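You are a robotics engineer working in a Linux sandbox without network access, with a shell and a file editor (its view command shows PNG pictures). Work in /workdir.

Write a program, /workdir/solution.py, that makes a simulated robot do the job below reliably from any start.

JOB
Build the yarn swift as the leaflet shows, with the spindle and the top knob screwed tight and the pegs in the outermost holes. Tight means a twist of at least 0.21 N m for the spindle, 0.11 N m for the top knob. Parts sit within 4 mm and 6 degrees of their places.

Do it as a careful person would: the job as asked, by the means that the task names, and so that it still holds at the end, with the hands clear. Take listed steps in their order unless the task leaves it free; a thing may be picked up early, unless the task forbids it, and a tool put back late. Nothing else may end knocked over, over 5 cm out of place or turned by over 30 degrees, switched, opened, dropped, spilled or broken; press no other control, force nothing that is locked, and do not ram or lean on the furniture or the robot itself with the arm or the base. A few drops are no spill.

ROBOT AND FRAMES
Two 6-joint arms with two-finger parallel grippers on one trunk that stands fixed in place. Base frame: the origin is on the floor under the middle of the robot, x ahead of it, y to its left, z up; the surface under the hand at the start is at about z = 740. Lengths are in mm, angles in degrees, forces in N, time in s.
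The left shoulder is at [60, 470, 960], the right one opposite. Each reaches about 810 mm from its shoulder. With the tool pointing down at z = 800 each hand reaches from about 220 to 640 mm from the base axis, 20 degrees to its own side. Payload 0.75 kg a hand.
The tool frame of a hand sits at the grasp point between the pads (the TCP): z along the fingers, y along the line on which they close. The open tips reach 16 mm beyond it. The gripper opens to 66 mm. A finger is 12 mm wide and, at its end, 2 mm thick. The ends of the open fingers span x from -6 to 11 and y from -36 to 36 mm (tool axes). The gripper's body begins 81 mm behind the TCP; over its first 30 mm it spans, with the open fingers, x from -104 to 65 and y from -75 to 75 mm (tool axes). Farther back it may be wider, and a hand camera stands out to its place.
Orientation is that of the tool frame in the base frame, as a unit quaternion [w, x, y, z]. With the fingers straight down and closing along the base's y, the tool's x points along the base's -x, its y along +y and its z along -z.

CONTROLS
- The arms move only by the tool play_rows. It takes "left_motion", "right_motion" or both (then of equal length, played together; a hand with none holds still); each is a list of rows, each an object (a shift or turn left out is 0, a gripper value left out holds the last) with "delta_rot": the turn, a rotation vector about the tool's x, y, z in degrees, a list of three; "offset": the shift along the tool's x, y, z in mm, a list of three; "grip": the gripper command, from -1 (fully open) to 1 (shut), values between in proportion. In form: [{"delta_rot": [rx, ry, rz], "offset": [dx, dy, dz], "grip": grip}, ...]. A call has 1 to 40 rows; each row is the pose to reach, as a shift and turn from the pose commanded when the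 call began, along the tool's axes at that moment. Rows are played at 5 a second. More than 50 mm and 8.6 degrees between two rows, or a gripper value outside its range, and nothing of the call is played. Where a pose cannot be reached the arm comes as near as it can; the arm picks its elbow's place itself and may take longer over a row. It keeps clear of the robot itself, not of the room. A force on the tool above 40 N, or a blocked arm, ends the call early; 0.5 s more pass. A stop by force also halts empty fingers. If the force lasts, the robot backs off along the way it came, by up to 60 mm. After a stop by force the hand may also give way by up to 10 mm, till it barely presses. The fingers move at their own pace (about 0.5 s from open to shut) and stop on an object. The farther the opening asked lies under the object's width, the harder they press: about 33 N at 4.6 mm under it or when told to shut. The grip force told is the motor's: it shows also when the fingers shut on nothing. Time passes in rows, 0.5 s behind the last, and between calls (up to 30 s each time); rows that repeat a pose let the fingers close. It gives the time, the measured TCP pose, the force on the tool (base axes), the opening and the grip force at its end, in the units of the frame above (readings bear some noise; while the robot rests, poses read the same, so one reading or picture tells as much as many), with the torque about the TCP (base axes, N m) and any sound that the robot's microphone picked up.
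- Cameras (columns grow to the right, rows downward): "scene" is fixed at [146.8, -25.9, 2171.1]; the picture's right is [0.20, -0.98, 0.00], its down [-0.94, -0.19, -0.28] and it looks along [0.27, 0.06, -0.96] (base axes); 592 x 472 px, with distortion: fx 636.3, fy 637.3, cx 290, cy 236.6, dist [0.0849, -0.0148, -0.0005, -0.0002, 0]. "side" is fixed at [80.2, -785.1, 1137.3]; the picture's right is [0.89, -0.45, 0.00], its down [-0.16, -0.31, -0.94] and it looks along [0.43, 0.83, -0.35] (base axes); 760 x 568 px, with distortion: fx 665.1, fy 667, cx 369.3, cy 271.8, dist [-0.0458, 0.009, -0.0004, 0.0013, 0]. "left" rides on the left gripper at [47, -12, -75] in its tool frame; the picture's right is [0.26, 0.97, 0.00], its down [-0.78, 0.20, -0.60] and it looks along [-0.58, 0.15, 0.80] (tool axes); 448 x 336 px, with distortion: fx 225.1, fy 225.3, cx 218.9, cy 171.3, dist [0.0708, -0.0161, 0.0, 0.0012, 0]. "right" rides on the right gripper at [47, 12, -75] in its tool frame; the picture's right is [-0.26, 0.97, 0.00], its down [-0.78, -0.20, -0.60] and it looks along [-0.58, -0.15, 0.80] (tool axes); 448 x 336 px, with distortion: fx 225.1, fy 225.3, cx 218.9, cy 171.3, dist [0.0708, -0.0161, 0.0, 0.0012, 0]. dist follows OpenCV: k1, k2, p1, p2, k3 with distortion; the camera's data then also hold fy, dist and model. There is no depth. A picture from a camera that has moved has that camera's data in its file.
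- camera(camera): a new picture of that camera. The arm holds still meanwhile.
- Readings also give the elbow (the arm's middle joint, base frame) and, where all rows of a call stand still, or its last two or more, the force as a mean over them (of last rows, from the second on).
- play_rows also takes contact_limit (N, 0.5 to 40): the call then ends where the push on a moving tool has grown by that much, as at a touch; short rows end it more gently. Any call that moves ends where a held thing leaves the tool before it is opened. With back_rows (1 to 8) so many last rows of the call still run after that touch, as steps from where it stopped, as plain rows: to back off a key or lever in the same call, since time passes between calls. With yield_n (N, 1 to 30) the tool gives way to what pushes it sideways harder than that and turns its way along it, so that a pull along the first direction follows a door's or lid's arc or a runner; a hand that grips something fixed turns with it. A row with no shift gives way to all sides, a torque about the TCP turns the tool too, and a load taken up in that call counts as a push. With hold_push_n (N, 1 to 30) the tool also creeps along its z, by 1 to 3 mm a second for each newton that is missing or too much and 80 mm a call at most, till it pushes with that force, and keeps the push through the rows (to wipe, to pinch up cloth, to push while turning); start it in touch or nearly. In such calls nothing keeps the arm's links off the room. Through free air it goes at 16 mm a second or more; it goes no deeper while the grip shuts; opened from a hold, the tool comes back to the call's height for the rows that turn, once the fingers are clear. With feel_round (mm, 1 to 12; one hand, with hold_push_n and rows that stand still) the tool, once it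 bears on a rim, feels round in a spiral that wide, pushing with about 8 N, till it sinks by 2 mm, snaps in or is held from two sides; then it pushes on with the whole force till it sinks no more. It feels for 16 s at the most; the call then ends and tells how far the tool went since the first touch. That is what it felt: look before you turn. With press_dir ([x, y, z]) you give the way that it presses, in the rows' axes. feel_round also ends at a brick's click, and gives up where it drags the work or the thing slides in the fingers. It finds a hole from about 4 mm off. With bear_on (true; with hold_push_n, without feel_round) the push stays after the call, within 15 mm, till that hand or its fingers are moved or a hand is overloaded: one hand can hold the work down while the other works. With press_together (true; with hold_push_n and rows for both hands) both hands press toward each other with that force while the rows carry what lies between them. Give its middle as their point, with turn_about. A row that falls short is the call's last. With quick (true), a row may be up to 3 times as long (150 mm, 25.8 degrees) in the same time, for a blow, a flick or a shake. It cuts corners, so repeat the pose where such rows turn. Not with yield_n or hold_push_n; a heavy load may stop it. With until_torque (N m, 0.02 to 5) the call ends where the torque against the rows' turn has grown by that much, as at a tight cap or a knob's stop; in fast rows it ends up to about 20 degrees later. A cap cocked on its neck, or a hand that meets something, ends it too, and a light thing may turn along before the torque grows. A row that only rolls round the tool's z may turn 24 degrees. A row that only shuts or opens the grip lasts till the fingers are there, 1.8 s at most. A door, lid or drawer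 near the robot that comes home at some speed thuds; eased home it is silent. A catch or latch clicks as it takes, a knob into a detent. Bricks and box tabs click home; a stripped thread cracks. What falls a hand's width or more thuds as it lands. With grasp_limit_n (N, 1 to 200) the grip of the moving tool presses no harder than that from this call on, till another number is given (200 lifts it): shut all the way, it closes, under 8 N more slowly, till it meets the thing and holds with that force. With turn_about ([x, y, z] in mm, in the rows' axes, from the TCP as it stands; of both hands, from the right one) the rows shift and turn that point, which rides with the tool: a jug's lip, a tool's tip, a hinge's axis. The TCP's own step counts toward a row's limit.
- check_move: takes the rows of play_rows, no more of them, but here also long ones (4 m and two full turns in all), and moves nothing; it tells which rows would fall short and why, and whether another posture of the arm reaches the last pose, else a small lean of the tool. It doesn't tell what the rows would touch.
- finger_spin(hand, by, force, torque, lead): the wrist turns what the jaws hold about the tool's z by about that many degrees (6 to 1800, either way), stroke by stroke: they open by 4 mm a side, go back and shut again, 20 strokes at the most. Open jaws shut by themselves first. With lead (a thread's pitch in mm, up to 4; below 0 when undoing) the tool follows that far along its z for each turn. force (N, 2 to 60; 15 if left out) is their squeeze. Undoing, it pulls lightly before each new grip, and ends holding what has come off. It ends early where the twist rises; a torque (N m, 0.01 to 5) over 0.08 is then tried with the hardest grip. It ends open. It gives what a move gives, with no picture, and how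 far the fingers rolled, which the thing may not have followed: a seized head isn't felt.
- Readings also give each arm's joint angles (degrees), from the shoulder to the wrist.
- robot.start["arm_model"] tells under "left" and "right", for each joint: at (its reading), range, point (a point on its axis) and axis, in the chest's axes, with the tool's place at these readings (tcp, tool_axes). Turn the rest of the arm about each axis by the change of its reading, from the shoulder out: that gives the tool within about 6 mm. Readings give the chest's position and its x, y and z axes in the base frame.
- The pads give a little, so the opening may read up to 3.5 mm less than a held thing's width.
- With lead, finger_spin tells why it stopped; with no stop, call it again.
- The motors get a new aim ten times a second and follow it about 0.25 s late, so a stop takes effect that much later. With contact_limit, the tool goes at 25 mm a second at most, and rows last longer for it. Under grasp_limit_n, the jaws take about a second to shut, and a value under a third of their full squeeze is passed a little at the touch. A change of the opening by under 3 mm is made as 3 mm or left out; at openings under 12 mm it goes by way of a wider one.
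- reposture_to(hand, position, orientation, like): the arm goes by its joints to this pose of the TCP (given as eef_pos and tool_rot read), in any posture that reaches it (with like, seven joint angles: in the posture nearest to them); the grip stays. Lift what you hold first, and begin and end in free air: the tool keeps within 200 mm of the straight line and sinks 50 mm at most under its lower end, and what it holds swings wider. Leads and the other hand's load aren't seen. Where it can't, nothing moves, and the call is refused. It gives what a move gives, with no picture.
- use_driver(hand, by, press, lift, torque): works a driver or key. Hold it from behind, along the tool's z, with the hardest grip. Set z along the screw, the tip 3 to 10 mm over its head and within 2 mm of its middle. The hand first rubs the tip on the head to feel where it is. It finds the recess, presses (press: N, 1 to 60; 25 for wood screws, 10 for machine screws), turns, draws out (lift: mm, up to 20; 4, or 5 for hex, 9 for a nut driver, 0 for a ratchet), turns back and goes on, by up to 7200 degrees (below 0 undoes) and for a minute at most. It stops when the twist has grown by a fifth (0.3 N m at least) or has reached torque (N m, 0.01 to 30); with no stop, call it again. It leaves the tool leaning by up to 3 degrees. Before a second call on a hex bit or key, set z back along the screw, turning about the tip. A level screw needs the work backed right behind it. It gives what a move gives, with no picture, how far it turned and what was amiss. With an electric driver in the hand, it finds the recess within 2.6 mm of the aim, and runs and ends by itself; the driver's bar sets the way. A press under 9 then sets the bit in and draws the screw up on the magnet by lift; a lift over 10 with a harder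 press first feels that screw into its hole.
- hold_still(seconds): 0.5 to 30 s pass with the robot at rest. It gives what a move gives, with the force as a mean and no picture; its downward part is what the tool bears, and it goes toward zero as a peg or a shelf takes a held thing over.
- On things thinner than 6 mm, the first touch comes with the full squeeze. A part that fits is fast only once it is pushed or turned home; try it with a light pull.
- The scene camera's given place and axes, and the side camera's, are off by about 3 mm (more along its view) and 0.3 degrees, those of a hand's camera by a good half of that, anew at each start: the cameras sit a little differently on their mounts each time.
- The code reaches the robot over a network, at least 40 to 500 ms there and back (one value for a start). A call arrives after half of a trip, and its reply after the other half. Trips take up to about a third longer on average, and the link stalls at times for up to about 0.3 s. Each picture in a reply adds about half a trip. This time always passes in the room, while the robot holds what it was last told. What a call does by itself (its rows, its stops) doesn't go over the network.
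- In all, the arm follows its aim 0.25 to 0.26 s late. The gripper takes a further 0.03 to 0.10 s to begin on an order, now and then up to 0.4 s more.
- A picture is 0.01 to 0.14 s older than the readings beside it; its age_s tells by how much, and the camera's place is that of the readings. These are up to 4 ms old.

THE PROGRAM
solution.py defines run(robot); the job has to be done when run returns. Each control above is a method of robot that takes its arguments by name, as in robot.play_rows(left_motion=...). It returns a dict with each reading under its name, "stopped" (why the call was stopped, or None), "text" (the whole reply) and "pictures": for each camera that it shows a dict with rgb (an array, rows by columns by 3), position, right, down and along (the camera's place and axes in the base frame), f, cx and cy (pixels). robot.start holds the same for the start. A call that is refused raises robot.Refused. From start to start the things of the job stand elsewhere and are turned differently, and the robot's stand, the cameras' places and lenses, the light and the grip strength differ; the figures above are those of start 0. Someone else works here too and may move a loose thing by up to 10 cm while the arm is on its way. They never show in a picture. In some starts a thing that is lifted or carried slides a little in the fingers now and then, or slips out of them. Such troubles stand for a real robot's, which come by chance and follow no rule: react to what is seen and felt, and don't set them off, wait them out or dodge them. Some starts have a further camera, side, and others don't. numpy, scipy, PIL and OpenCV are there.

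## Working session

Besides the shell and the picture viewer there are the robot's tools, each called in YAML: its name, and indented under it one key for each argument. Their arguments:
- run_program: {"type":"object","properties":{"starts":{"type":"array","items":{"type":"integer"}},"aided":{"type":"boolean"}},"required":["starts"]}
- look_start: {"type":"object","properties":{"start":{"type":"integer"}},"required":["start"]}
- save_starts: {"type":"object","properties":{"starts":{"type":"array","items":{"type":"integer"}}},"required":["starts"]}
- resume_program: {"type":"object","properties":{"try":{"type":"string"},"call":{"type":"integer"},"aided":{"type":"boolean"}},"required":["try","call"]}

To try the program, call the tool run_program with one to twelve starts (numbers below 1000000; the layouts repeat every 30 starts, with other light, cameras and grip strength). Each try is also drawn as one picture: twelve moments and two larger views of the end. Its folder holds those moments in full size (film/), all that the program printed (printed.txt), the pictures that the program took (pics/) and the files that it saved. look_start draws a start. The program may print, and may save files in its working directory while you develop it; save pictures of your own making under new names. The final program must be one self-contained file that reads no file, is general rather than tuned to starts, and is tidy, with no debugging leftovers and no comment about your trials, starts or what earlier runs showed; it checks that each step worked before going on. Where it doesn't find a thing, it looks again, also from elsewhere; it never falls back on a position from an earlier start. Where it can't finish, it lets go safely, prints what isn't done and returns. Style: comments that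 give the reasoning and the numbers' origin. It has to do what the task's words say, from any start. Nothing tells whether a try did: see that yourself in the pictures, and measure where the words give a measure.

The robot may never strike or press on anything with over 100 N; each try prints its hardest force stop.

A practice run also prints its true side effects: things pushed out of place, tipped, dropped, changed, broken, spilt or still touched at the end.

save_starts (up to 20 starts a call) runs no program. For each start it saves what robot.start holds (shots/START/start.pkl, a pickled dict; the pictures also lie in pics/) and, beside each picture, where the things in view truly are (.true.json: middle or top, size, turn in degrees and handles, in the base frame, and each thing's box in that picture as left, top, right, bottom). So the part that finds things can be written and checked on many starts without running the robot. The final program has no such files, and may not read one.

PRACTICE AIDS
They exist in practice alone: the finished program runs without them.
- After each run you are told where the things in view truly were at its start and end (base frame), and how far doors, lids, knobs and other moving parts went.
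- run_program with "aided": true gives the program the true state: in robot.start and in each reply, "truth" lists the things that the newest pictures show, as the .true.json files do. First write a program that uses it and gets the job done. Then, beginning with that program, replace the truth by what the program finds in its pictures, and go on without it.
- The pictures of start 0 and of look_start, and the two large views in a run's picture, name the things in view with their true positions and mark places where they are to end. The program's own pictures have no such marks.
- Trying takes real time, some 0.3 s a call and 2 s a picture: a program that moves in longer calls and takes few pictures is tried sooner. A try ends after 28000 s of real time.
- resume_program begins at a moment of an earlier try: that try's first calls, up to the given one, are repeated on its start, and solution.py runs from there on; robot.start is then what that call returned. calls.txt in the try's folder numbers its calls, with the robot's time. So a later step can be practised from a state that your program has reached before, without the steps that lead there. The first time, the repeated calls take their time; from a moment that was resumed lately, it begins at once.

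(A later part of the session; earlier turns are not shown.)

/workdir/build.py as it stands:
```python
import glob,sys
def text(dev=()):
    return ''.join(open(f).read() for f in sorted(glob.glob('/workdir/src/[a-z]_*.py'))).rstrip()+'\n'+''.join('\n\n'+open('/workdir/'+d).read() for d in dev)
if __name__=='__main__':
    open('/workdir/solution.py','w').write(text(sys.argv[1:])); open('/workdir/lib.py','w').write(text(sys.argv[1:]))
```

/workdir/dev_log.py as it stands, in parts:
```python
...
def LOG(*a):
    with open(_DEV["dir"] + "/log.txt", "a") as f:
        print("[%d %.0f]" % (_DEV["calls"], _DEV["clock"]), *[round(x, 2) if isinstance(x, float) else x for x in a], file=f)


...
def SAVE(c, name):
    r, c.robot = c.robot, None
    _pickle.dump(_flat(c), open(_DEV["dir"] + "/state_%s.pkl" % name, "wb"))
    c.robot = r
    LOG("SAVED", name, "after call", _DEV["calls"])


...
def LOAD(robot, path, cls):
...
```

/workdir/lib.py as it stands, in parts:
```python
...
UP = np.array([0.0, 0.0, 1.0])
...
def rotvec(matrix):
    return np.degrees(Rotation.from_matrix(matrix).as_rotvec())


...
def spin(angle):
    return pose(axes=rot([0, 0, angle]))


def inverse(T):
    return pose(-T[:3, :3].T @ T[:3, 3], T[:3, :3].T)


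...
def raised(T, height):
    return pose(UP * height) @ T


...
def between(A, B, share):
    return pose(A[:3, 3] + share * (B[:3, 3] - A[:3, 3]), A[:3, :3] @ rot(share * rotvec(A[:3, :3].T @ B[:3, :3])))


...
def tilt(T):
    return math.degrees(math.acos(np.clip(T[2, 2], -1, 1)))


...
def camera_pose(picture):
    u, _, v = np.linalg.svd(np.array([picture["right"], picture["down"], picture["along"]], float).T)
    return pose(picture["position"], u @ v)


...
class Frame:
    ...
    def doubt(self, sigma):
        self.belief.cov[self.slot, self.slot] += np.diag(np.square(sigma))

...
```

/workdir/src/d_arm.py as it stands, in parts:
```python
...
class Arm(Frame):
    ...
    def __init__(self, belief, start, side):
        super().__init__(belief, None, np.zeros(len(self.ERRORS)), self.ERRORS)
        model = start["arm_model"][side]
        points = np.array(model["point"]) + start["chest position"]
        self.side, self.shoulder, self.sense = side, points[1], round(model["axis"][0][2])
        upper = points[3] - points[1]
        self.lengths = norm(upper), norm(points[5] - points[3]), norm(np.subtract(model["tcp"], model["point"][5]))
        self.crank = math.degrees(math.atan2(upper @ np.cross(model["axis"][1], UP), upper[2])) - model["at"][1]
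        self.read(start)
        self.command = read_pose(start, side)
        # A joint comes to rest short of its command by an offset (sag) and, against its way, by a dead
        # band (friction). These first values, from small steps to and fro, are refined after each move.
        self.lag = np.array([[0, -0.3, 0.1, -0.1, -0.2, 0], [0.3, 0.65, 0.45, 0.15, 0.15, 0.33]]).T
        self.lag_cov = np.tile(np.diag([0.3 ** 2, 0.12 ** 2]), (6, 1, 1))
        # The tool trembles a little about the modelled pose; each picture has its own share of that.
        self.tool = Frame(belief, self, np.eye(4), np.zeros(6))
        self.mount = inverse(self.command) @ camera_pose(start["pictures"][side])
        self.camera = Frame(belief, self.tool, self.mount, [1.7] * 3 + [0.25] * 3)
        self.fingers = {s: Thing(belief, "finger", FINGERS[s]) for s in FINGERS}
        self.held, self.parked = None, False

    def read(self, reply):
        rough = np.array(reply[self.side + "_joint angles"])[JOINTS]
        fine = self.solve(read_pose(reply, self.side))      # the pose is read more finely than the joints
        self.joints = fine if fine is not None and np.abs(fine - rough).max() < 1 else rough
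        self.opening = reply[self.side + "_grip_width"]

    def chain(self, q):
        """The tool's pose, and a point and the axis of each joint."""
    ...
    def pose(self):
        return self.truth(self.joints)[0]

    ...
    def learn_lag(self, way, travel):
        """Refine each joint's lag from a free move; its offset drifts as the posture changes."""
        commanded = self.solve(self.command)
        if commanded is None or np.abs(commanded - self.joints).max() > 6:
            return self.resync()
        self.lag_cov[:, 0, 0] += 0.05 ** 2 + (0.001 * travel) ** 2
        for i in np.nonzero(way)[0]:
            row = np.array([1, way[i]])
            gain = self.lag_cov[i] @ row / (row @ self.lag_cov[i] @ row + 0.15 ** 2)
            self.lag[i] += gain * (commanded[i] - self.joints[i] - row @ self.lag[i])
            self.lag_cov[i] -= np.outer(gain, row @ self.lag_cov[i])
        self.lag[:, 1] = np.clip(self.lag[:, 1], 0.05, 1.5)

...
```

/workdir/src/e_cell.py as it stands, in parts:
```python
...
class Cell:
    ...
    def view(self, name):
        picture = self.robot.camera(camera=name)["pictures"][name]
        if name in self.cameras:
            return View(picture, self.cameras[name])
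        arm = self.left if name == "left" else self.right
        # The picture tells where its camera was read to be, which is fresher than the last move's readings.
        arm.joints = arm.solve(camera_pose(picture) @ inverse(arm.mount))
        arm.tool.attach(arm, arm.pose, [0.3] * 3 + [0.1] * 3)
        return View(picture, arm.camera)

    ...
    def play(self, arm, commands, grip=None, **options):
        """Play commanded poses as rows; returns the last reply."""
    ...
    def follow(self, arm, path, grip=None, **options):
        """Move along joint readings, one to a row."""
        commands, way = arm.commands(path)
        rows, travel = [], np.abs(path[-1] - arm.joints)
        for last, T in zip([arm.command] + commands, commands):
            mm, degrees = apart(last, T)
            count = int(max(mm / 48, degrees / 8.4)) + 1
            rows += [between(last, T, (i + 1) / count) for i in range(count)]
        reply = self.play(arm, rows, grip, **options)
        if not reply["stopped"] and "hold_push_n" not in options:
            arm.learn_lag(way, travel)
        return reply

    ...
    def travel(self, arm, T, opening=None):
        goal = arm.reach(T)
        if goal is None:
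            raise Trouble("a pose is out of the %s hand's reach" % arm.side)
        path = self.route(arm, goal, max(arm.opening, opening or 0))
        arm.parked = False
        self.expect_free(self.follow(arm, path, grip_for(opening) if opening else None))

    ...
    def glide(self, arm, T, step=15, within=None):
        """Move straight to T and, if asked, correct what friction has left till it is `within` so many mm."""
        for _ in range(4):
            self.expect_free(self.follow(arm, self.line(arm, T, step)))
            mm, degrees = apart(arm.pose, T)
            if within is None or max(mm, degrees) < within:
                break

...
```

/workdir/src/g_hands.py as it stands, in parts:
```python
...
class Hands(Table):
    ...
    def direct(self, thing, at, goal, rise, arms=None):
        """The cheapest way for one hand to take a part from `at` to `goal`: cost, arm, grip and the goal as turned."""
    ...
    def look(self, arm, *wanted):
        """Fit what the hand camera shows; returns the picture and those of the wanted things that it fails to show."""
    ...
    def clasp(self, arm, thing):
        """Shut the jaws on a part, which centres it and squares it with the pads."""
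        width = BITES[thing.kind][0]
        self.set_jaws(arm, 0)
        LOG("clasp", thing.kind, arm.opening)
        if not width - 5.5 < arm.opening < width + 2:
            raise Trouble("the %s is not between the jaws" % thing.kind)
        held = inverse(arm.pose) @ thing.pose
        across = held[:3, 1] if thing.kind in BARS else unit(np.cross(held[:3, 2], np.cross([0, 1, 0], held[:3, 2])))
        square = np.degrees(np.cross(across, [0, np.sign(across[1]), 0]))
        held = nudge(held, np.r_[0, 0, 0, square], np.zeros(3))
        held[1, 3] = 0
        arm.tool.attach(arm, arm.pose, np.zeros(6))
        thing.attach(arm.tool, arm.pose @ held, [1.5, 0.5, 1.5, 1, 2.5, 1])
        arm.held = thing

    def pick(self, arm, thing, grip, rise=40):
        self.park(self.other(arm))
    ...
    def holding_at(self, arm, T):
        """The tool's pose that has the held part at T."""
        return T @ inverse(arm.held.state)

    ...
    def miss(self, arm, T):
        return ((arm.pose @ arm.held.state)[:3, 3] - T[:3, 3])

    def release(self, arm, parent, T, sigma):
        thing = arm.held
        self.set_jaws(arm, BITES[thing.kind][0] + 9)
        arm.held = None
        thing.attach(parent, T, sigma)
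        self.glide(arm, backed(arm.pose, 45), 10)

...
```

```bash
cd /workdir && python3 - <<'EOF'
p='src/e_cell.py'; s=open(p).read()
s=s.replace('''        # The picture tells where its camera was read to be, which is fresher than the last move's readings.
''','''        # The camera's place, with its mount averaged over all pictures, is a steadier reading of the tool's.
        arm.pictures += 1
        arm.mount = between(arm.mount, inverse(arm.chain(arm.joints)[0]) @ camera_pose(picture), 1 / arm.pictures)
''')
s=s.replace("np.abs(path[-1] - arm.joints)","np.abs(path[-1] - arm.joints).max()")
open(p,'w').write(s)
p='src/d_arm.py'; s=open(p).read()
s=s.replace("[0.3, 0.65, 0.45, 0.15, 0.15, 0.33]","[0.28, 0.68, 0.42, 0.17, 0.15, 0.3]").replace("np.diag([0.3 ** 2, 0.12 ** 2]), (6, 1, 1))","np.diag([0.5 ** 2, 0.06 ** 2]), (6, 1, 1))").replace("(0.001 * travel) ** 2","(0.008 * travel) ** 2")
s=s.replace("self.held, self.parked = None, False","self.held, self.parked, self.pictures = None, False, 1")
open(p,'w').write(s)
p='src/g_hands.py'; s=open(p).read()
s=s.replace('''        arm.held = thing
''','''        arm.held = thing
        arm.lag_cov[1:3, 0, 0] += 0.3 ** 2
''')
open(p,'w').write(s)
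EOF
cat > x3.py <<'EOF'
def feel(c, arm, push=8, radius=4):
    r = c.play(arm, [arm.command] * 3, hold_push_n=push, feel_round=radius, press_dir=(arm.pose[:3, :3].T @ -UP).tolist())
    LOG("feel", r["stopped"], [l for l in r["text"].split("\n") if not l.startswith(("left", "right", "chest"))])


def fit_on(c, arm, seat, entry, *refs):
    thing = arm.held
    c.travel(arm, c.holding_at(arm, raised(seat(), entry + 28)))
    thing.doubt([1, 0.2, 1, 0.3, 2, 0.3])
    c.look(arm, thing, *refs)
    c.glide(arm, c.holding_at(arm, raised(seat(), entry + 12)), 8)
    c.look(arm, thing, *refs)
    for h in (7, 4, 2):
        h = min(h, c.miss(arm, raised(seat(), entry))[2] - 1)
        c.glide(arm, c.holding_at(arm, raised(seat(), entry + h)), 2)
        m = c.miss(arm, raised(seat(), entry))
        LOG("hover", h, m, rotvec((arm.pose @ thing.state)[:3, :3] @ seat()[:3, :3].T))
    c.glide(arm, c.holding_at(arm, raised(seat(), entry - 6)), 2)
    m = c.miss(arm, raised(seat(), entry))
    LOG("entry", m)
    if m[2] > -3:
        feel(c, arm)
        LOG("felt", c.miss(arm, raised(seat(), entry)))


def run(robot):
    c = LOAD(robot, "/workdir/runs/008_start6/state_base.pkl", Hands)
    for a in c.arms:
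        a.pictures = 1
        a.lag[:, 1] = [0.28, 0.68, 0.42, 0.17, 0.15, 0.3]
        a.lag_cov = np.tile(np.diag([0.5 ** 2, 0.06 ** 2]), (6, 1, 1))
    base, foot, spindle = c.part["base bar"], c.part["foot bar"], c.part["spindle"]
    _, arm, grip, goal = c.direct(foot, foot.pose, base.pose @ spin(90), 40)
    rel = inverse(base.pose) @ goal
    c.pick(arm, foot, grip)
    seat = lambda: base.pose @ rel
    fit_on(c, arm, seat, 12, base)
    c.glide(arm, c.holding_at(arm, raised(seat(), -3)), 3)
    LOG("seat", c.miss(arm, seat()))
    base.doubt([1, 1, 0, 0, 0, 1])
    c.release(arm, base, seat(), [.5, .5, 2, .5, .5, .7])
    c.look(arm, foot, base)
    LOG("foot", foot.state[:3, 3], rotvec(foot.state[:3, :3]))
    SAVE(c, "foot")
    cost, arm, grip, goal = c.direct(spindle, spindle.pose, raised(base.pose, 12), 40)
    LOG("plan", cost, 180 - tilt(spindle.pose @ grip), 180 - tilt(goal @ grip), grip[:3, 3])
    rel = inverse(base.pose) @ goal
    c.pick(arm, spindle, grip)
    fit_on(c, arm, seat, 12, base, foot)
    c.glide(arm, c.holding_at(arm, raised(seat(), -5)), 3)
    LOG("seat", c.miss(arm, seat()))
    base.doubt([1, 1, 0, 0, 0, 1])
    c.release(arm, base, seat(), [.5, .5, 3, 2, 2, 0])
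    c.look(arm, spindle, foot, base)
    LOG("spindle", spindle.state[:3, 3], rotvec(spindle.state[:3, :3]))
    SAVE(c, "stood")
EOF
python3 build.py x3.py dev_log.py
```

```text
(no output)
```

resume_program:
  try: "008_start6"
  call: 44

```text
start 6: the program ran to its end; ended at 144 s after 21 calls; force stops 0; side effects: none; picture: runs/009_start6/film.png
truly, at the start (base frame, mm): swift base bar middle [568.0, 96.0, 752.0], turned -96.0 degrees; swift foot bar middle [383.0, 363.0, 752.0], turned -84.0 degrees; spacer middle [229.0, 379.0, 750.0], turned 30.0 degrees; thick washer middle [496.0, -75.0, 744.0], turned 164.0 degrees; swift arm middle [265.0, -143.0, 749.0], turned 95.0 degrees; swift arm middle [297.0, 312.0, 749.0], turned -92.0 degrees; thick washer middle [406.0, 92.0, 744.0], turned 77.0 degrees; yarn peg middle [411.0, -124.0, 807.0], turned -102.0 degrees; yarn peg middle [401.0, -171.0, 807.0], turned -102.0 degrees; yarn peg middle [392.0, -217.0, 807.0], turned -102.0 degrees; yarn peg middle [382.0, -264.0, 807.0], turned -102.0 degrees; spindle middle [564.0, 322.0, 755.0], turned -69.0 degrees; top knob middle [468.0, 377.0, 752.0], turned 153.0 degrees; peg block middle [396.0, -194.0, 755.0], turned -102.0 degrees; spindle block middle [468.0, 490.0, 754.0], turned -90.0 degrees; leaflet middle [759.0, 101.0, 873.0], turned -80.0 degrees
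truly, at the end (base frame, mm): swift base bar middle [481.0, 180.0, 752.0], turned -90.0 degrees; swift foot bar middle [481.0, 180.0, 752.0], turned -180.0 degrees; spacer middle [229.0, 379.0, 750.0], turned 30.0 degrees; thick washer middle [496.0, -75.0, 744.0], turned 164.0 degrees; swift arm middle [265.0, -143.0, 749.0], turned 95.0 degrees; swift arm middle [297.0, 312.0, 749.0], turned -92.0 degrees; thick washer middle [406.0, 92.0, 744.0], turned 77.0 degrees; yarn peg middle [411.0, -124.0, 807.0], turned -102.0 degrees; yarn peg middle [401.0, -171.0, 807.0], turned -102.0 degrees; yarn peg middle [392.0, -217.0, 807.0], turned -102.0 degrees; yarn peg middle [382.0, -264.0, 807.0], turned -102.0 degrees; spindle middle [564.0, 322.0, 755.0], turned -69.0 degrees; top knob middle [468.0, 377.0, 752.0], turned 153.0 degrees; spindle block middle [468.0, 490.0, 754.0], turned -90.0 degrees; leaflet middle [759.0, 101.0, 873.0], turned -80.0 degrees; cork brake ring middle [328.0, -580.0, 744.0], turned -90.0 degrees
Traceback (most recent call last):
  File "solution.py", line 1426, in run
    _run(robot if type(robot).__name__ == "Replay" else Recorder(robot))
    ~~~~^^^^^^^^^^^^^^^^^^^^^^^^^^^^^^^^^^^^^^^^^^^^^^^^^^^^^^^^^^^^^^^^
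  File "solution.py", line 1325, in run
    cost, arm, grip, goal = c.direct(spindle, spindle.pose, raised(base.pose, 12), 40)
    ^^^^^^^^^^^^^^^^^^^^^
ValueError: not enough values to unpack (expected 4, got 1)
```

```bash
cd /workdir && ls && wc -l src/*.py && cat src/a_geometry.py
```

```text
ba.pkl
ba.py
build.py
dev_log.py
devtools.py
fingfit.py
fitter.py
geo.py
kfit.py
kin.py
lib.py
lib0.py
mont.py
pics
pnp.py
pnp0.pkl
replay.py
runs
shapes.py
shots
solution.py
src
start0
t1.py
t10.py
t2.py
t3.py
t4.py
t5.py
t6.py
t7.py
t8.py
t9.py
tr.py
tw.py
v
x1.py
x2.py
x3.py
  200 src/a_geometry.py
  288 src/b_vision.py
  142 src/c_world.py
  182 src/d_arm.py
  155 src/e_cell.py
  146 src/f_survey.py
  167 src/g_hands.py
 1280 total
import itertools
import math

import cv2
import numpy as np
from scipy.spatial import ConvexHull
from scipy.spatial.transform import Rotation

# Lengths are in mm, angles in degrees, poses are 4 x 4 matrices in the base frame.

# ---------------------------------------------------------------- geometry

UP = np.array([0.0, 0.0, 1.0])


def rot(vector):
    return cv2.Rodrigues(np.radians(np.asarray(vector, float)))[0]


def rotvec(matrix):
    return np.degrees(Rotation.from_matrix(matrix).as_rotvec())


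def pose(place=(0, 0, 0), axes=np.eye(3)):
    result = np.eye(4)
    result[:3, :3], result[:3, 3] = axes, place
    return result


def spin(angle):
    return pose(axes=rot([0, 0, angle]))


def inverse(T):
    return pose(-T[:3, :3].T @ T[:3, 3], T[:3, :3].T)


def apply(T, points):
    return np.asarray(points, float) @ T[:3, :3].T + T[:3, 3]


def raised(T, height):
    return pose(UP * height) @ T


def nudge(T, step, about):
    """T shifted by step[:3] and turned by the rotation vector step[3:] about a point."""
    turn = rot(step[3:])
    return pose(about + step[:3] - turn @ about, turn) @ T


def unit(v):
    return v / np.linalg.norm(v, axis=-1, keepdims=True)


def norm(v):
    return float(np.linalg.norm(v))


def apart(A, B):
    return norm(A[:3, 3] - B[:3, 3]), norm(rotvec(A[:3, :3].T @ B[:3, :3]))


def between(A, B, share):
    return pose(A[:3, 3] + share * (B[:3, 3] - A[:3, 3]), A[:3, :3] @ rot(share * rotvec(A[:3, :3].T @ B[:3, :3])))


def heading(v):
    return math.degrees(math.atan2(v[1], v[0]))


def bearing(angle):
    return rot([0, 0, angle])[:, 0]


def wrap(angle, period=360):
    return (angle + period / 2) % period - period / 2


def tilt(T):
    return math.degrees(math.acos(np.clip(T[2, 2], -1, 1)))


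TABLE, DARK, LIGHT, WHITE, BLACK, BLUE, BRASS, STEEL, HOLE, ROBOT = range(10)


class Solid:
    """A convex body of one material. One that is not `traced` only hides and obstructs."""

    def __init__(self, corners, material, traced=True):
        corners = np.array(corners, float)
        self.corners = corners[ConvexHull(corners).vertices]
        self.material, self.traced = material, traced
        hull = ConvexHull(self.corners)
        planes, face = np.unique(np.round(hull.equations, 5) + 0.0, axis=0, return_inverse=True)
        face = face.ravel()
        self.normals, self.offsets = planes[:, :3], planes[:, 3]
        # Each edge: its two corners and the two faces that meet in it.
        self.edges = np.array([(tri[k - 1], tri[k - 2], face[i], face[near[k]])
                               for i, (tri, near) in enumerate(zip(hull.simplices, hull.neighbors))
                               for k in range(3) if face[i] < face[near[k]]])
        self.mid = (self.corners.min(0) + self.corners.max(0)) / 2
        self.radius = np.linalg.norm(self.corners - self.mid, axis=1).max()


def box(xs, ys, zs, material, traced=True):
    return Solid(list(itertools.product(xs, ys, zs)), material, traced)


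def lathe(profile, material, x=0, traced=True):
    """A turned body about z, from (diameter, height) pairs."""
    angles = np.arange(24) * np.pi / 12
    return Solid([(x + d / 2 * math.cos(a), d / 2 * math.sin(a), z) for d, z in profile for a in angles],
                 material, traced)


def cylinder(diameter, z0, z1, material, x=0, traced=True):
    return lathe([(diameter, z0), (diameter, z1)], material, x, traced)


def hole(diameter, z, x=0):
    return cylinder(diameter, z - 0.02, z + 0.02, HOLE, x)


def lap_bar(length, width, height, material, notch_up, peg_holes=()):
    """A bar with a half-lap notch, 1.6 mm wider than the bar, and a 9 mm hole in its middle."""
    ys, notch = (-width / 2, width / 2), width / 2 + 0.8
    zs = (0, height / 2) if notch_up else (height / 2, height)
    return ([box((-length / 2, -notch), ys, (0, height), material),
             box((notch, length / 2), ys, (0, height), material),
             box((-notch, notch), ys, zs, material), hole(9, zs[1])]
            + [hole(12.5, height, side * x) for x in peg_holes for side in (-1, 1)])


# The kit, measured in close hand-camera pictures. A part's origin is the middle of its underside.
PEG_HOLES = (115, 148, 181)
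SHAPES = {
    "base bar": lap_bar(250, 44, 24, DARK, True),
    "foot bar": lap_bar(250, 44, 24, LIGHT, False),
    "dark arm": lap_bar(400, 34, 18, DARK, True, PEG_HOLES),
    "light arm": lap_bar(400, 34, 18, LIGHT, False, PEG_HOLES),
    "spindle": [cylinder(8, 0, 20, STEEL), cylinder(29.5, 20, 42, BRASS), cylinder(8, 42, 106, STEEL)],
    "spacer": [cylinder(26, 0, 20, BLACK)],
    "washer": [cylinder(32, 0, 8, WHITE), hole(9, 8)],
    "knob": [cylinder(16, 0, 12, BRASS), cylinder(29.5, 12, 24, BLACK)],
    "peg": [cylinder(12, 0, 96, LIGHT), lathe([(12, 96), (19, 103.5), (19, 115), (14, 118)], LIGHT)],
    "peg block": [box((-95, 95), (-28, 28), (0, 30), BLUE)],
    "spindle block": [box((-35, 35), (-35, 35), (0, 28), BLUE), hole(10, 28)],
}
BARS = ("base bar", "foot bar", "dark arm", "light arm")
BLOCK_PEGS = (-72, -24, 24, 72)      # where the pegs stand along their block, 8 mm above the table
TABLE_Z = 740.0
# The section (x, z) of a leaflet on its stand, with 12 mm to spare; it leans back from its lower edge.
LEAFLET = ((-12, 0), (205, 0), (205, 277), (182, 277))


def finger_shape(side):
    """One finger, its pad in the plane y = 0, as triangulated in the hand camera's pictures."""
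    blade = ([(x, side * y, 16) for x in (-1.4, 8.3) for y in (0, 2.2)]
             + [(x, side * y, -42) for x in (-20, 20.3) for y in (5.2, 26)])
    knuckle = [(22 + 9.2 * math.cos(a), side * y, -55 + 9.2 * math.sin(a))
               for a in np.radians(np.arange(0, 360, 45)) for y in (5.5, 23)]
    root = [(x, side * y, z) for x, z in ((-21, -42), (20, -42), (-28, -81), (20, -81)) for y in (5.5, 26)]
    return [Solid(blade, ROBOT), Solid(knuckle, ROBOT, False), Solid(root, ROBOT, False)]


FINGERS = {side: finger_shape(side) for side in (-1, 1)}
# The gripper's body within the spans that its data give: the finger rails, the mount on the -x side,
# the hand camera on the +x side and the wrist.
HAND_BODY = [box((-38, 38), (-75, 75), (-125, -81), ROBOT, False),
             box((-104, -30), (-30, 30), (-160, -90), ROBOT, False),
             box((30, 65), (-26, 26), (-115, -70), ROBOT, False),
             box((-45, 45), (-45, 45), (-235, -120), ROBOT, False)]
ARM_LINK = box((-35, 35), (-35, 35), (-30, 335), ROBOT, False)
# The robot's deck overhangs the table's near edge; each shoulder stands on a turret.
DECK = [box((-350, 181), (-610, 610), (780, 835), ROBOT, False)] + [
    box((-15, 135), (y - 75, y + 75), (835, 990), ROBOT, False) for y in (-470, 470)]


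class Bodies:
    """Posed solids, for clearance checks."""

    def __init__(self, items):
        items = [(s, T) for s, T in items if s.material != HOLE]
        self.corners = [apply(T, s.corners) for s, T in items]
        self.normals = [s.normals @ T[:3, :3].T for s, T in items]
        self.offsets = [s.offsets - n @ T[:3, 3] for (s, T), n in zip(items, self.normals)]
        self.low = np.array([c.min(0) for c in self.corners]).reshape(-1, 3)
        self.high = np.array([c.max(0) for c in self.corners]).reshape(-1, 3)

    def gap(self, other, limit):
        """A lower bound, by separating faces, of the distance between two sets; `limit` at the most."""
        apart = np.maximum(self.low[:, None] - other.high, other.low - self.high[:, None]).max(2)
        for i, j in zip(*np.nonzero(apart < limit)):
            limit = min(limit, max(apart[i, j],
                                   (other.corners[j] @ self.normals[i].T + self.offsets[i]).min(0).max(),
                                   (self.corners[i] @ other.normals[j].T + other.offsets[j]).min(0).max()))
        return limit
```

```bash
cd /workdir && cat src/d_arm.py src/e_cell.py
```

```text
# ---------------------------------------------------------------- arms

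class Trouble(Exception):
    """A step did not come out as planned."""


JOINTS = [0, 1, 3, 4, 5, 6]           # of the seven readings; the third is a dummy
# Narrower than the joints' ranges: room for the lag, and away from the stretched elbow and straight wrist.
JOINT_LOW = np.array([-150, -80, 33, -130, 14, -168])
JOINT_HIGH = np.array([150, 67, 160, 130, 120, 168])
FULL_OPENING = 66.0
ROW_MM, ROW_DEGREES = 42, 7.6          # a little under the limits between two rows


def read_pose(reply, side):
    w, x, y, z = reply[side + "_tool_rot"]
    return pose(reply[side + "_eef_pos"], Rotation.from_quat([x, y, z, w]).as_matrix())


class Arm(Frame):
    """An arm as its readings and commands have it, and, as a frame, where its tool truly is.

    The two differ by errors that the filter learns from the hand camera: six joint zeros (the tool is
    said to be 2 to 6 degrees off), the shoulder's place and tilt, two link lengths and three joints' sag.
    """
    ERRORS = [1.5, 0.7, 0.7, 3.5, 2.0, 3.5] + [3.0] * 3 + [0.15] * 2 + [1.0] * 2 + [0.1, 0.2, 0.4]

    def __init__(self, belief, start, side):
        super().__init__(belief, None, np.zeros(len(self.ERRORS)), self.ERRORS)
        model = start["arm_model"][side]
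        points = np.array(model["point"]) + start["chest position"]
        self.side, self.shoulder, self.sense = side, points[1], round(model["axis"][0][2])
        upper = points[3] - points[1]
        self.lengths = norm(upper), norm(points[5] - points[3]), norm(np.subtract(model["tcp"], model["point"][5]))
        self.crank = math.degrees(math.atan2(upper @ np.cross(model["axis"][1], UP), upper[2])) - model["at"][1]
        self.read(start)
        self.command = read_pose(start, side)
        # A joint comes to rest short of its command by an offset (sag) and, against its way, by a dead
        # band (friction). These first values, from small steps to and fro, are refined after each move.
        self.lag = np.array([[0, -0.3, 0.1, -0.1, -0.2, 0], [0.28, 0.68, 0.42, 0.17, 0.15, 0.3]]).T
        self.lag_cov = np.tile(np.diag([0.5 ** 2, 0.06 ** 2]), (6, 1, 1))
        # The tool trembles a little about the modelled pose; each picture has its own share of that.
        self.tool = Frame(belief, self, np.eye(4), np.zeros(6))
        self.mount = inverse(self.command) @ camera_pose(start["pictures"][side])
        self.camera = Frame(belief, self.tool, self.mount, [1.7] * 3 + [0.25] * 3)
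        self.fingers = {s: Thing(belief, "finger", FINGERS[s]) for s in FINGERS}
        self.held, self.parked, self.pictures = None, False, 1

    def read(self, reply):
        rough = np.array(reply[self.side + "_joint angles"])[JOINTS]
        fine = self.solve(read_pose(reply, self.side))      # the pose is read more finely than the joints
        self.joints = fine if fine is not None and np.abs(fine - rough).max() < 1 else rough
        self.opening = reply[self.side + "_grip_width"]

    def chain(self, q):
        """The tool's pose, and a point and the axis of each joint."""
        turn = rot(UP * self.sense * q[0])
        upper, fore = turn @ rot([0, q[1] + self.crank, 0]), turn @ rot([0, q[1] + q[2], 0])
        roll = fore @ rot(UP * self.sense * q[3])
        axes = roll @ rot([0, q[4], 0]) @ rot(UP * self.sense * q[5])
        elbow = self.shoulder + upper[:, 2] * self.lengths[0]
        wrist = elbow + fore[:, 2] * self.lengths[1]
        return (pose(wrist + axes[:, 2] * self.lengths[2], axes),
                np.array([self.shoulder, self.shoulder, elbow, wrist, wrist, wrist]),
                np.array([UP * self.sense, turn[:, 1], turn[:, 1], fore[:, 2] * self.sense, roll[:, 1],
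                          axes[:, 2] * self.sense]))

    def solve(self, T):
        """The joint angles of `chain` for a pose, elbow up, or None where it is out of reach."""
        upper, fore, hand = self.lengths
        wrist = T[:3, 3] - hand * T[:3, 2] - self.shoulder
        span = norm(wrist)
        if not 50 < span < upper + fore:
            return None
        slope = math.degrees(math.acos(wrist[2] / span))
        first, second = (math.degrees(math.acos((a * a + span * span - b * b) / (2 * a * span)))
                         for a, b in ((upper, fore), (fore, upper)))
        M = (rot(UP * heading(wrist)) @ rot([0, slope + second, 0])).T @ T[:3, :3]
        return np.array([self.sense * heading(wrist), slope - first - self.crank, first + second + self.crank,
                         self.sense * heading(M[:, 2]), tilt(M), self.sense * heading([-M[2, 0], M[2, 1]])])

    def truth(self, q):
        """The tool's true pose at joint readings q, and the twist that each of the arm's errors gives it."""
        T, points, axes = self.chain(q + self.state[:6])
        hinges = turns(axes, points)
        # Sag goes with the moment (N m) of about 10 N at the hand, which is most of the load.
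        moments = (np.cross(T[:3, 3] - 100 * T[:3, 2] - points, -UP / 100) * axes).sum(1)
        basis = np.hstack([hinges, shifts(np.eye(3)), turns(np.eye(3)[:2], self.shoulder),
                           shifts(unit(np.diff(points[1:4], axis=0))), (hinges * moments)[:, [1, 2, 4]]])
        return nudge(T, basis[:, 6:] @ self.state[6:], np.zeros(3)), basis

    @property
    def pose(self):
        return self.truth(self.joints)[0]

    def twists(self):
        result = np.zeros((6, len(self.belief.cov)))
        result[:, self.slot] = self.truth(self.joints)[1]
        return result

    def correct(self, step):
        self.state = self.state + step

    def reach(self, T, spare=0.0):
        """The joint readings that truly put the tool at T, or None if that is not `spare` degrees within range."""
        aim = T
        for _ in range(2):
            q = self.solve(aim)
            if q is None:
                return None
            aim = aim @ inverse(self.truth(q - self.state[:6])[0]) @ T
        q = self.solve(aim)
        if q is None:
            return None
        q = q - self.state[:6]
        return q if ((q > JOINT_LOW + spare) & (q < JOINT_HIGH - spare)).all() else None

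    def lifted(self, q, height):
        """Joint readings like q with the tool as near to `height` as reach allows, and never lower."""
        T = self.chain(q)[0]
        wrist = T[:3, 3] - self.lengths[2] * T[:3, 2] - self.shoulder
        goal = wrist + UP * max(0, height - T[2, 3])
        longest = max(norm(wrist), sum(self.lengths[:2]) - 25)
        goal[:2] *= min(1, math.sqrt(longest ** 2 - goal[2] ** 2) / norm(goal[:2]))
        return np.clip(self.solve(pose(goal - wrist) @ T), JOINT_LOW, JOINT_HIGH)

    def rows(self, corners, pace):
        """Joint readings from corner to corner at a share of the rows' limits, easing in and out."""
        path = []
        for a, b in zip(corners, corners[1:]):
            poses = [self.chain(a + (b - a) * share)[0] for share in np.linspace(0, 1, 9)]
            mm, degrees = 8 * np.max([apart(A, B) for A, B in zip(poses, poses[1:])], 0)
            count = math.ceil(max(mm / ROW_MM, degrees / ROW_DEGREES) / pace)
            if count:
                speed = np.minimum(np.minimum(np.arange(count + 2), np.arange(count + 2)[::-1]) + 1, 3)
                path += [a + (b - a) * share for share in np.cumsum(speed) / speed.sum()]
        return path or [corners[-1]]

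    def load(self):
        return self.held.items(self.held.state) if self.held else []

    def finger_items(self, T, opening):
        return [(solid, T @ pose([0, side * opening / 2, 0])) for side in FINGERS for solid in FINGERS[side]]

    def hand_items(self, T, opening):
        return self.finger_items(T, opening) + [(solid, T) for solid in HAND_BODY]

    def link_items(self, q):
        _, points, axes = self.chain(q)
        return [(ARM_LINK, pose(a, np.c_[np.cross(axes[1], unit(b - a)), axes[1], unit(b - a)]))
                for a, b in zip(points[1:3], points[2:4])]

    def items(self):
        return self.hand_items(self.pose, self.opening) + self.link_items(self.joints)

    def commands(self, path):
        """Commanded poses for a path of joint readings, with the lag added, and each joint's last way."""
        way, last, poses = np.zeros(6), self.joints, []
        for q in path:
            way, last = np.where(np.abs(q - last) > 0.03, np.sign(q - last), way), q
            poses.append(self.chain(q + self.lag[:, 0] + self.lag[:, 1] * way)[0])
        return poses, way

    def learn_lag(self, way, travel):
        """Refine each joint's lag from a free move; its offset drifts as the posture changes."""
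        commanded = self.solve(self.command)
        if commanded is None or np.abs(commanded - self.joints).max() > 6:
            return self.resync()
        self.lag_cov[:, 0, 0] += 0.05 ** 2 + (0.008 * travel) ** 2
        for i in np.nonzero(way)[0]:
            row = np.array([1, way[i]])
            gain = self.lag_cov[i] @ row / (row @ self.lag_cov[i] @ row + 0.15 ** 2)
            self.lag[i] += gain * (commanded[i] - self.joints[i] - row @ self.lag[i])
            self.lag_cov[i] -= np.outer(gain, row @ self.lag_cov[i])
        self.lag[:, 1] = np.clip(self.lag[:, 1], 0.05, 1.5)

    def resync(self):
        """After a call that set the command by itself, take that to be where the tool is."""
        self.command = self.chain(self.joints + self.lag[:, 0])[0]
        self.lag_cov[:, 0, 0] += 0.5 ** 2


# ---------------------------------------------------------------- looking and moving

STILL = np.eye(4)
DECK_ITEMS = [(solid, STILL) for solid in DECK]


def tool_pose(place, yaw, lean=0.0):
    """The tool with its camera toward `yaw` + 180, its fingers leaning toward `yaw`."""
    return pose(place, rot(UP * yaw) @ rot([0, 180 - lean, 0]))


def grip_for(opening):
    return float(np.clip(1 - 2 * opening / FULL_OPENING, -1, 1))


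class Cell:
    """The robot, its cameras and the things on the table."""

    def __init__(self, robot):
        self.robot, self.belief = robot, Belief()
        self.arms = [Arm(self.belief, robot.start, side) for side in ("left", "right")]
        self.left, self.right = self.arms
        self.cameras = {name: Frame(self.belief, None, camera_pose(picture), [3.5] * 3 + [0.3] * 3)
                        for name, picture in robot.start["pictures"].items() if name in ("scene", "side")}
        self.things, self.leaflets, self.clutter = [], [], []

    def other(self, arm):
        return self.right if arm is self.left else self.left

    def call(self, control, **arguments):
        reply = getattr(self.robot, control)(**arguments)
        for arm in self.arms:
            arm.read(reply)
        return reply

    def known(self):
        return [thing for thing in self.things if thing.known]

    def view(self, name):
        picture = self.robot.camera(camera=name)["pictures"][name]
        if name in self.cameras:
            return View(picture, self.cameras[name])
        arm = self.left if name == "left" else self.right
        # The camera's place, with its mount averaged over all pictures, is a steadier reading of the tool's.
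        arm.pictures += 1
        arm.mount = between(arm.mount, inverse(arm.chain(arm.joints)[0]) @ camera_pose(picture), 1 / arm.pictures)
        arm.joints = arm.solve(camera_pose(picture) @ inverse(arm.mount))
        arm.tool.attach(arm, arm.pose, [0.3] * 3 + [0.1] * 3)
        return View(picture, arm.camera)

    def screens(self, view):
        """What can hide a part in a picture."""
        items = DECK_ITEMS + self.leaflets
        for arm in self.arms:
            items += arm.finger_items(arm.tool.pose, arm.opening) if view.camera is arm.camera else arm.items()
        return items

    def play(self, arm, commands, grip=None, **options):
        """Play commanded poses as rows; returns the last reply."""
        while commands:
            steps = [inverse(arm.command) @ T for T in commands[:40]]
            # A rotation vector is safe from wrapping round only under half a turn.
            steps = list(itertools.takewhile(lambda D: norm(rotvec(D[:3, :3])) < 170, steps))
            rows = [{"offset": D[:3, 3].tolist(), "delta_rot": rotvec(D[:3, :3]).tolist()} for D in steps]
            if grip is not None:
                rows[0]["grip"] = grip
            reply = self.call("play_rows", **{arm.side + "_motion": rows}, **options)
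            if reply["stopped"] or "hold_push_n" in options:
                arm.resync()
                break
            arm.command, commands = commands[len(rows) - 1], commands[len(rows):]
        return reply

    def follow(self, arm, path, grip=None, **options):
        """Move along joint readings, one to a row."""
        commands, way = arm.commands(path)
        rows, travel = [], np.abs(path[-1] - arm.joints).max()
        for last, T in zip([arm.command] + commands, commands):
            mm, degrees = apart(last, T)
            count = int(max(mm / 48, degrees / 8.4)) + 1
            rows += [between(last, T, (i + 1) / count) for i in range(count)]
        reply = self.play(arm, rows, grip, **options)
        if not reply["stopped"] and "hold_push_n" not in options:
            arm.learn_lag(way, travel)
        return reply

    def obstacles(self, arm, ignore=(), other_arm=True):
        things = [thing for thing in self.known() if thing is not arm.held and thing not in ignore]
        return Bodies(DECK_ITEMS + self.leaflets + self.clutter + (self.other(arm).items() if other_arm else [])
                      + [item for thing in things for item in thing.items()])

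    def room(self, arm, q, opening, load, obstacles, limit, table=True):
        """The clearance of the hand, forearm and load (solids posed in the tool's frame) at joint readings q."""
        T = arm.chain(q + arm.state[:6])[0]
        moving = Bodies(arm.hand_items(T, opening) + arm.link_items(q)[1:] + [(s, T @ at) for s, at in load])
        return moving.gap(obstacles, min(limit, moving.low[:, 2].min() - TABLE_Z) if table else limit)

    def route(self, arm, goal, opening):
        """Joint readings, one to a row, to `goal`: straight in the joints, else by way of raised poses."""
        obstacles, load, margin = self.obstacles(arm), arm.load(), 30
        ends = [max(1.0, self.room(arm, q, opening, load, obstacles, margin)) for q in (arm.joints, goal)]
        best = (-np.inf, None)
        for height in (0, 60, 130, 200, 270):
            corners = [arm.joints] + [arm.lifted(q, TABLE_Z + 100 + height) for q in (arm.joints, goal) if height] + [goal]
            path = arm.rows(corners, 0.6 if load else 1.0)
            places = np.array([arm.chain(q)[0][:3, 3] for q in [arm.joints] + path])
            # Near its ends a path may come as close to things as the ends themselves do.
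            need = np.min([0.7 * end + 0.15 * np.linalg.norm(places[1:] - place, axis=1)
                           for end, place in zip(ends, places[[0, -1]])], 0).clip(0, margin)
            worst = min(self.room(arm, q, opening, load, obstacles, margin) / n for q, n in zip(path, need))
            if worst >= 1:
                return path
            best = max(best, (worst, path), key=lambda option: option[0])
        if best[0] < 0.4:
            raise Trouble("no clear way for the %s hand" % arm.side)
        return best[1]

    def travel(self, arm, T, opening=None):
        goal = arm.reach(T)
        if goal is None:
            raise Trouble("a pose is out of the %s hand's reach" % arm.side)
        path = self.route(arm, goal, max(arm.opening, opening or 0))
        arm.parked = False
        self.expect_free(self.follow(arm, path, grip_for(opening) if opening else None))

    def expect_free(self, reply):
        if reply["stopped"]:
            raise Trouble("a move was stopped: %s" % reply["stopped"])

    def line(self, arm, T, step):
        """Joint readings that take the tool straight to T, `step` mm to a row."""
        start = arm.pose
        mm, degrees = apart(start, T)
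        count = int(max(mm / step, degrees / 5)) + 1
        path = [arm.reach(between(start, T, (i + 1) / count), -3) for i in range(count)]
        if any(q is None for q in path):
            raise Trouble("a line leaves the %s hand's reach" % arm.side)
        return path

    def glide(self, arm, T, step=15, within=None):
        """Move straight to T and, if asked, correct what friction has left till it is `within` so many mm."""
        for _ in range(4):
            self.expect_free(self.follow(arm, self.line(arm, T, step)))
            mm, degrees = apart(arm.pose, T)
            if within is None or max(mm, degrees) < within:
                break

    def park(self, arm):
        """Draw the arm in beside its shoulder, out of the cameras' and the other arm's way."""
        if not arm.parked:
            outward = np.sign(arm.shoulder[1])
            self.travel(arm, tool_pose(arm.shoulder + [210, outward * 170, 110], outward * 39))
            arm.parked = True
```

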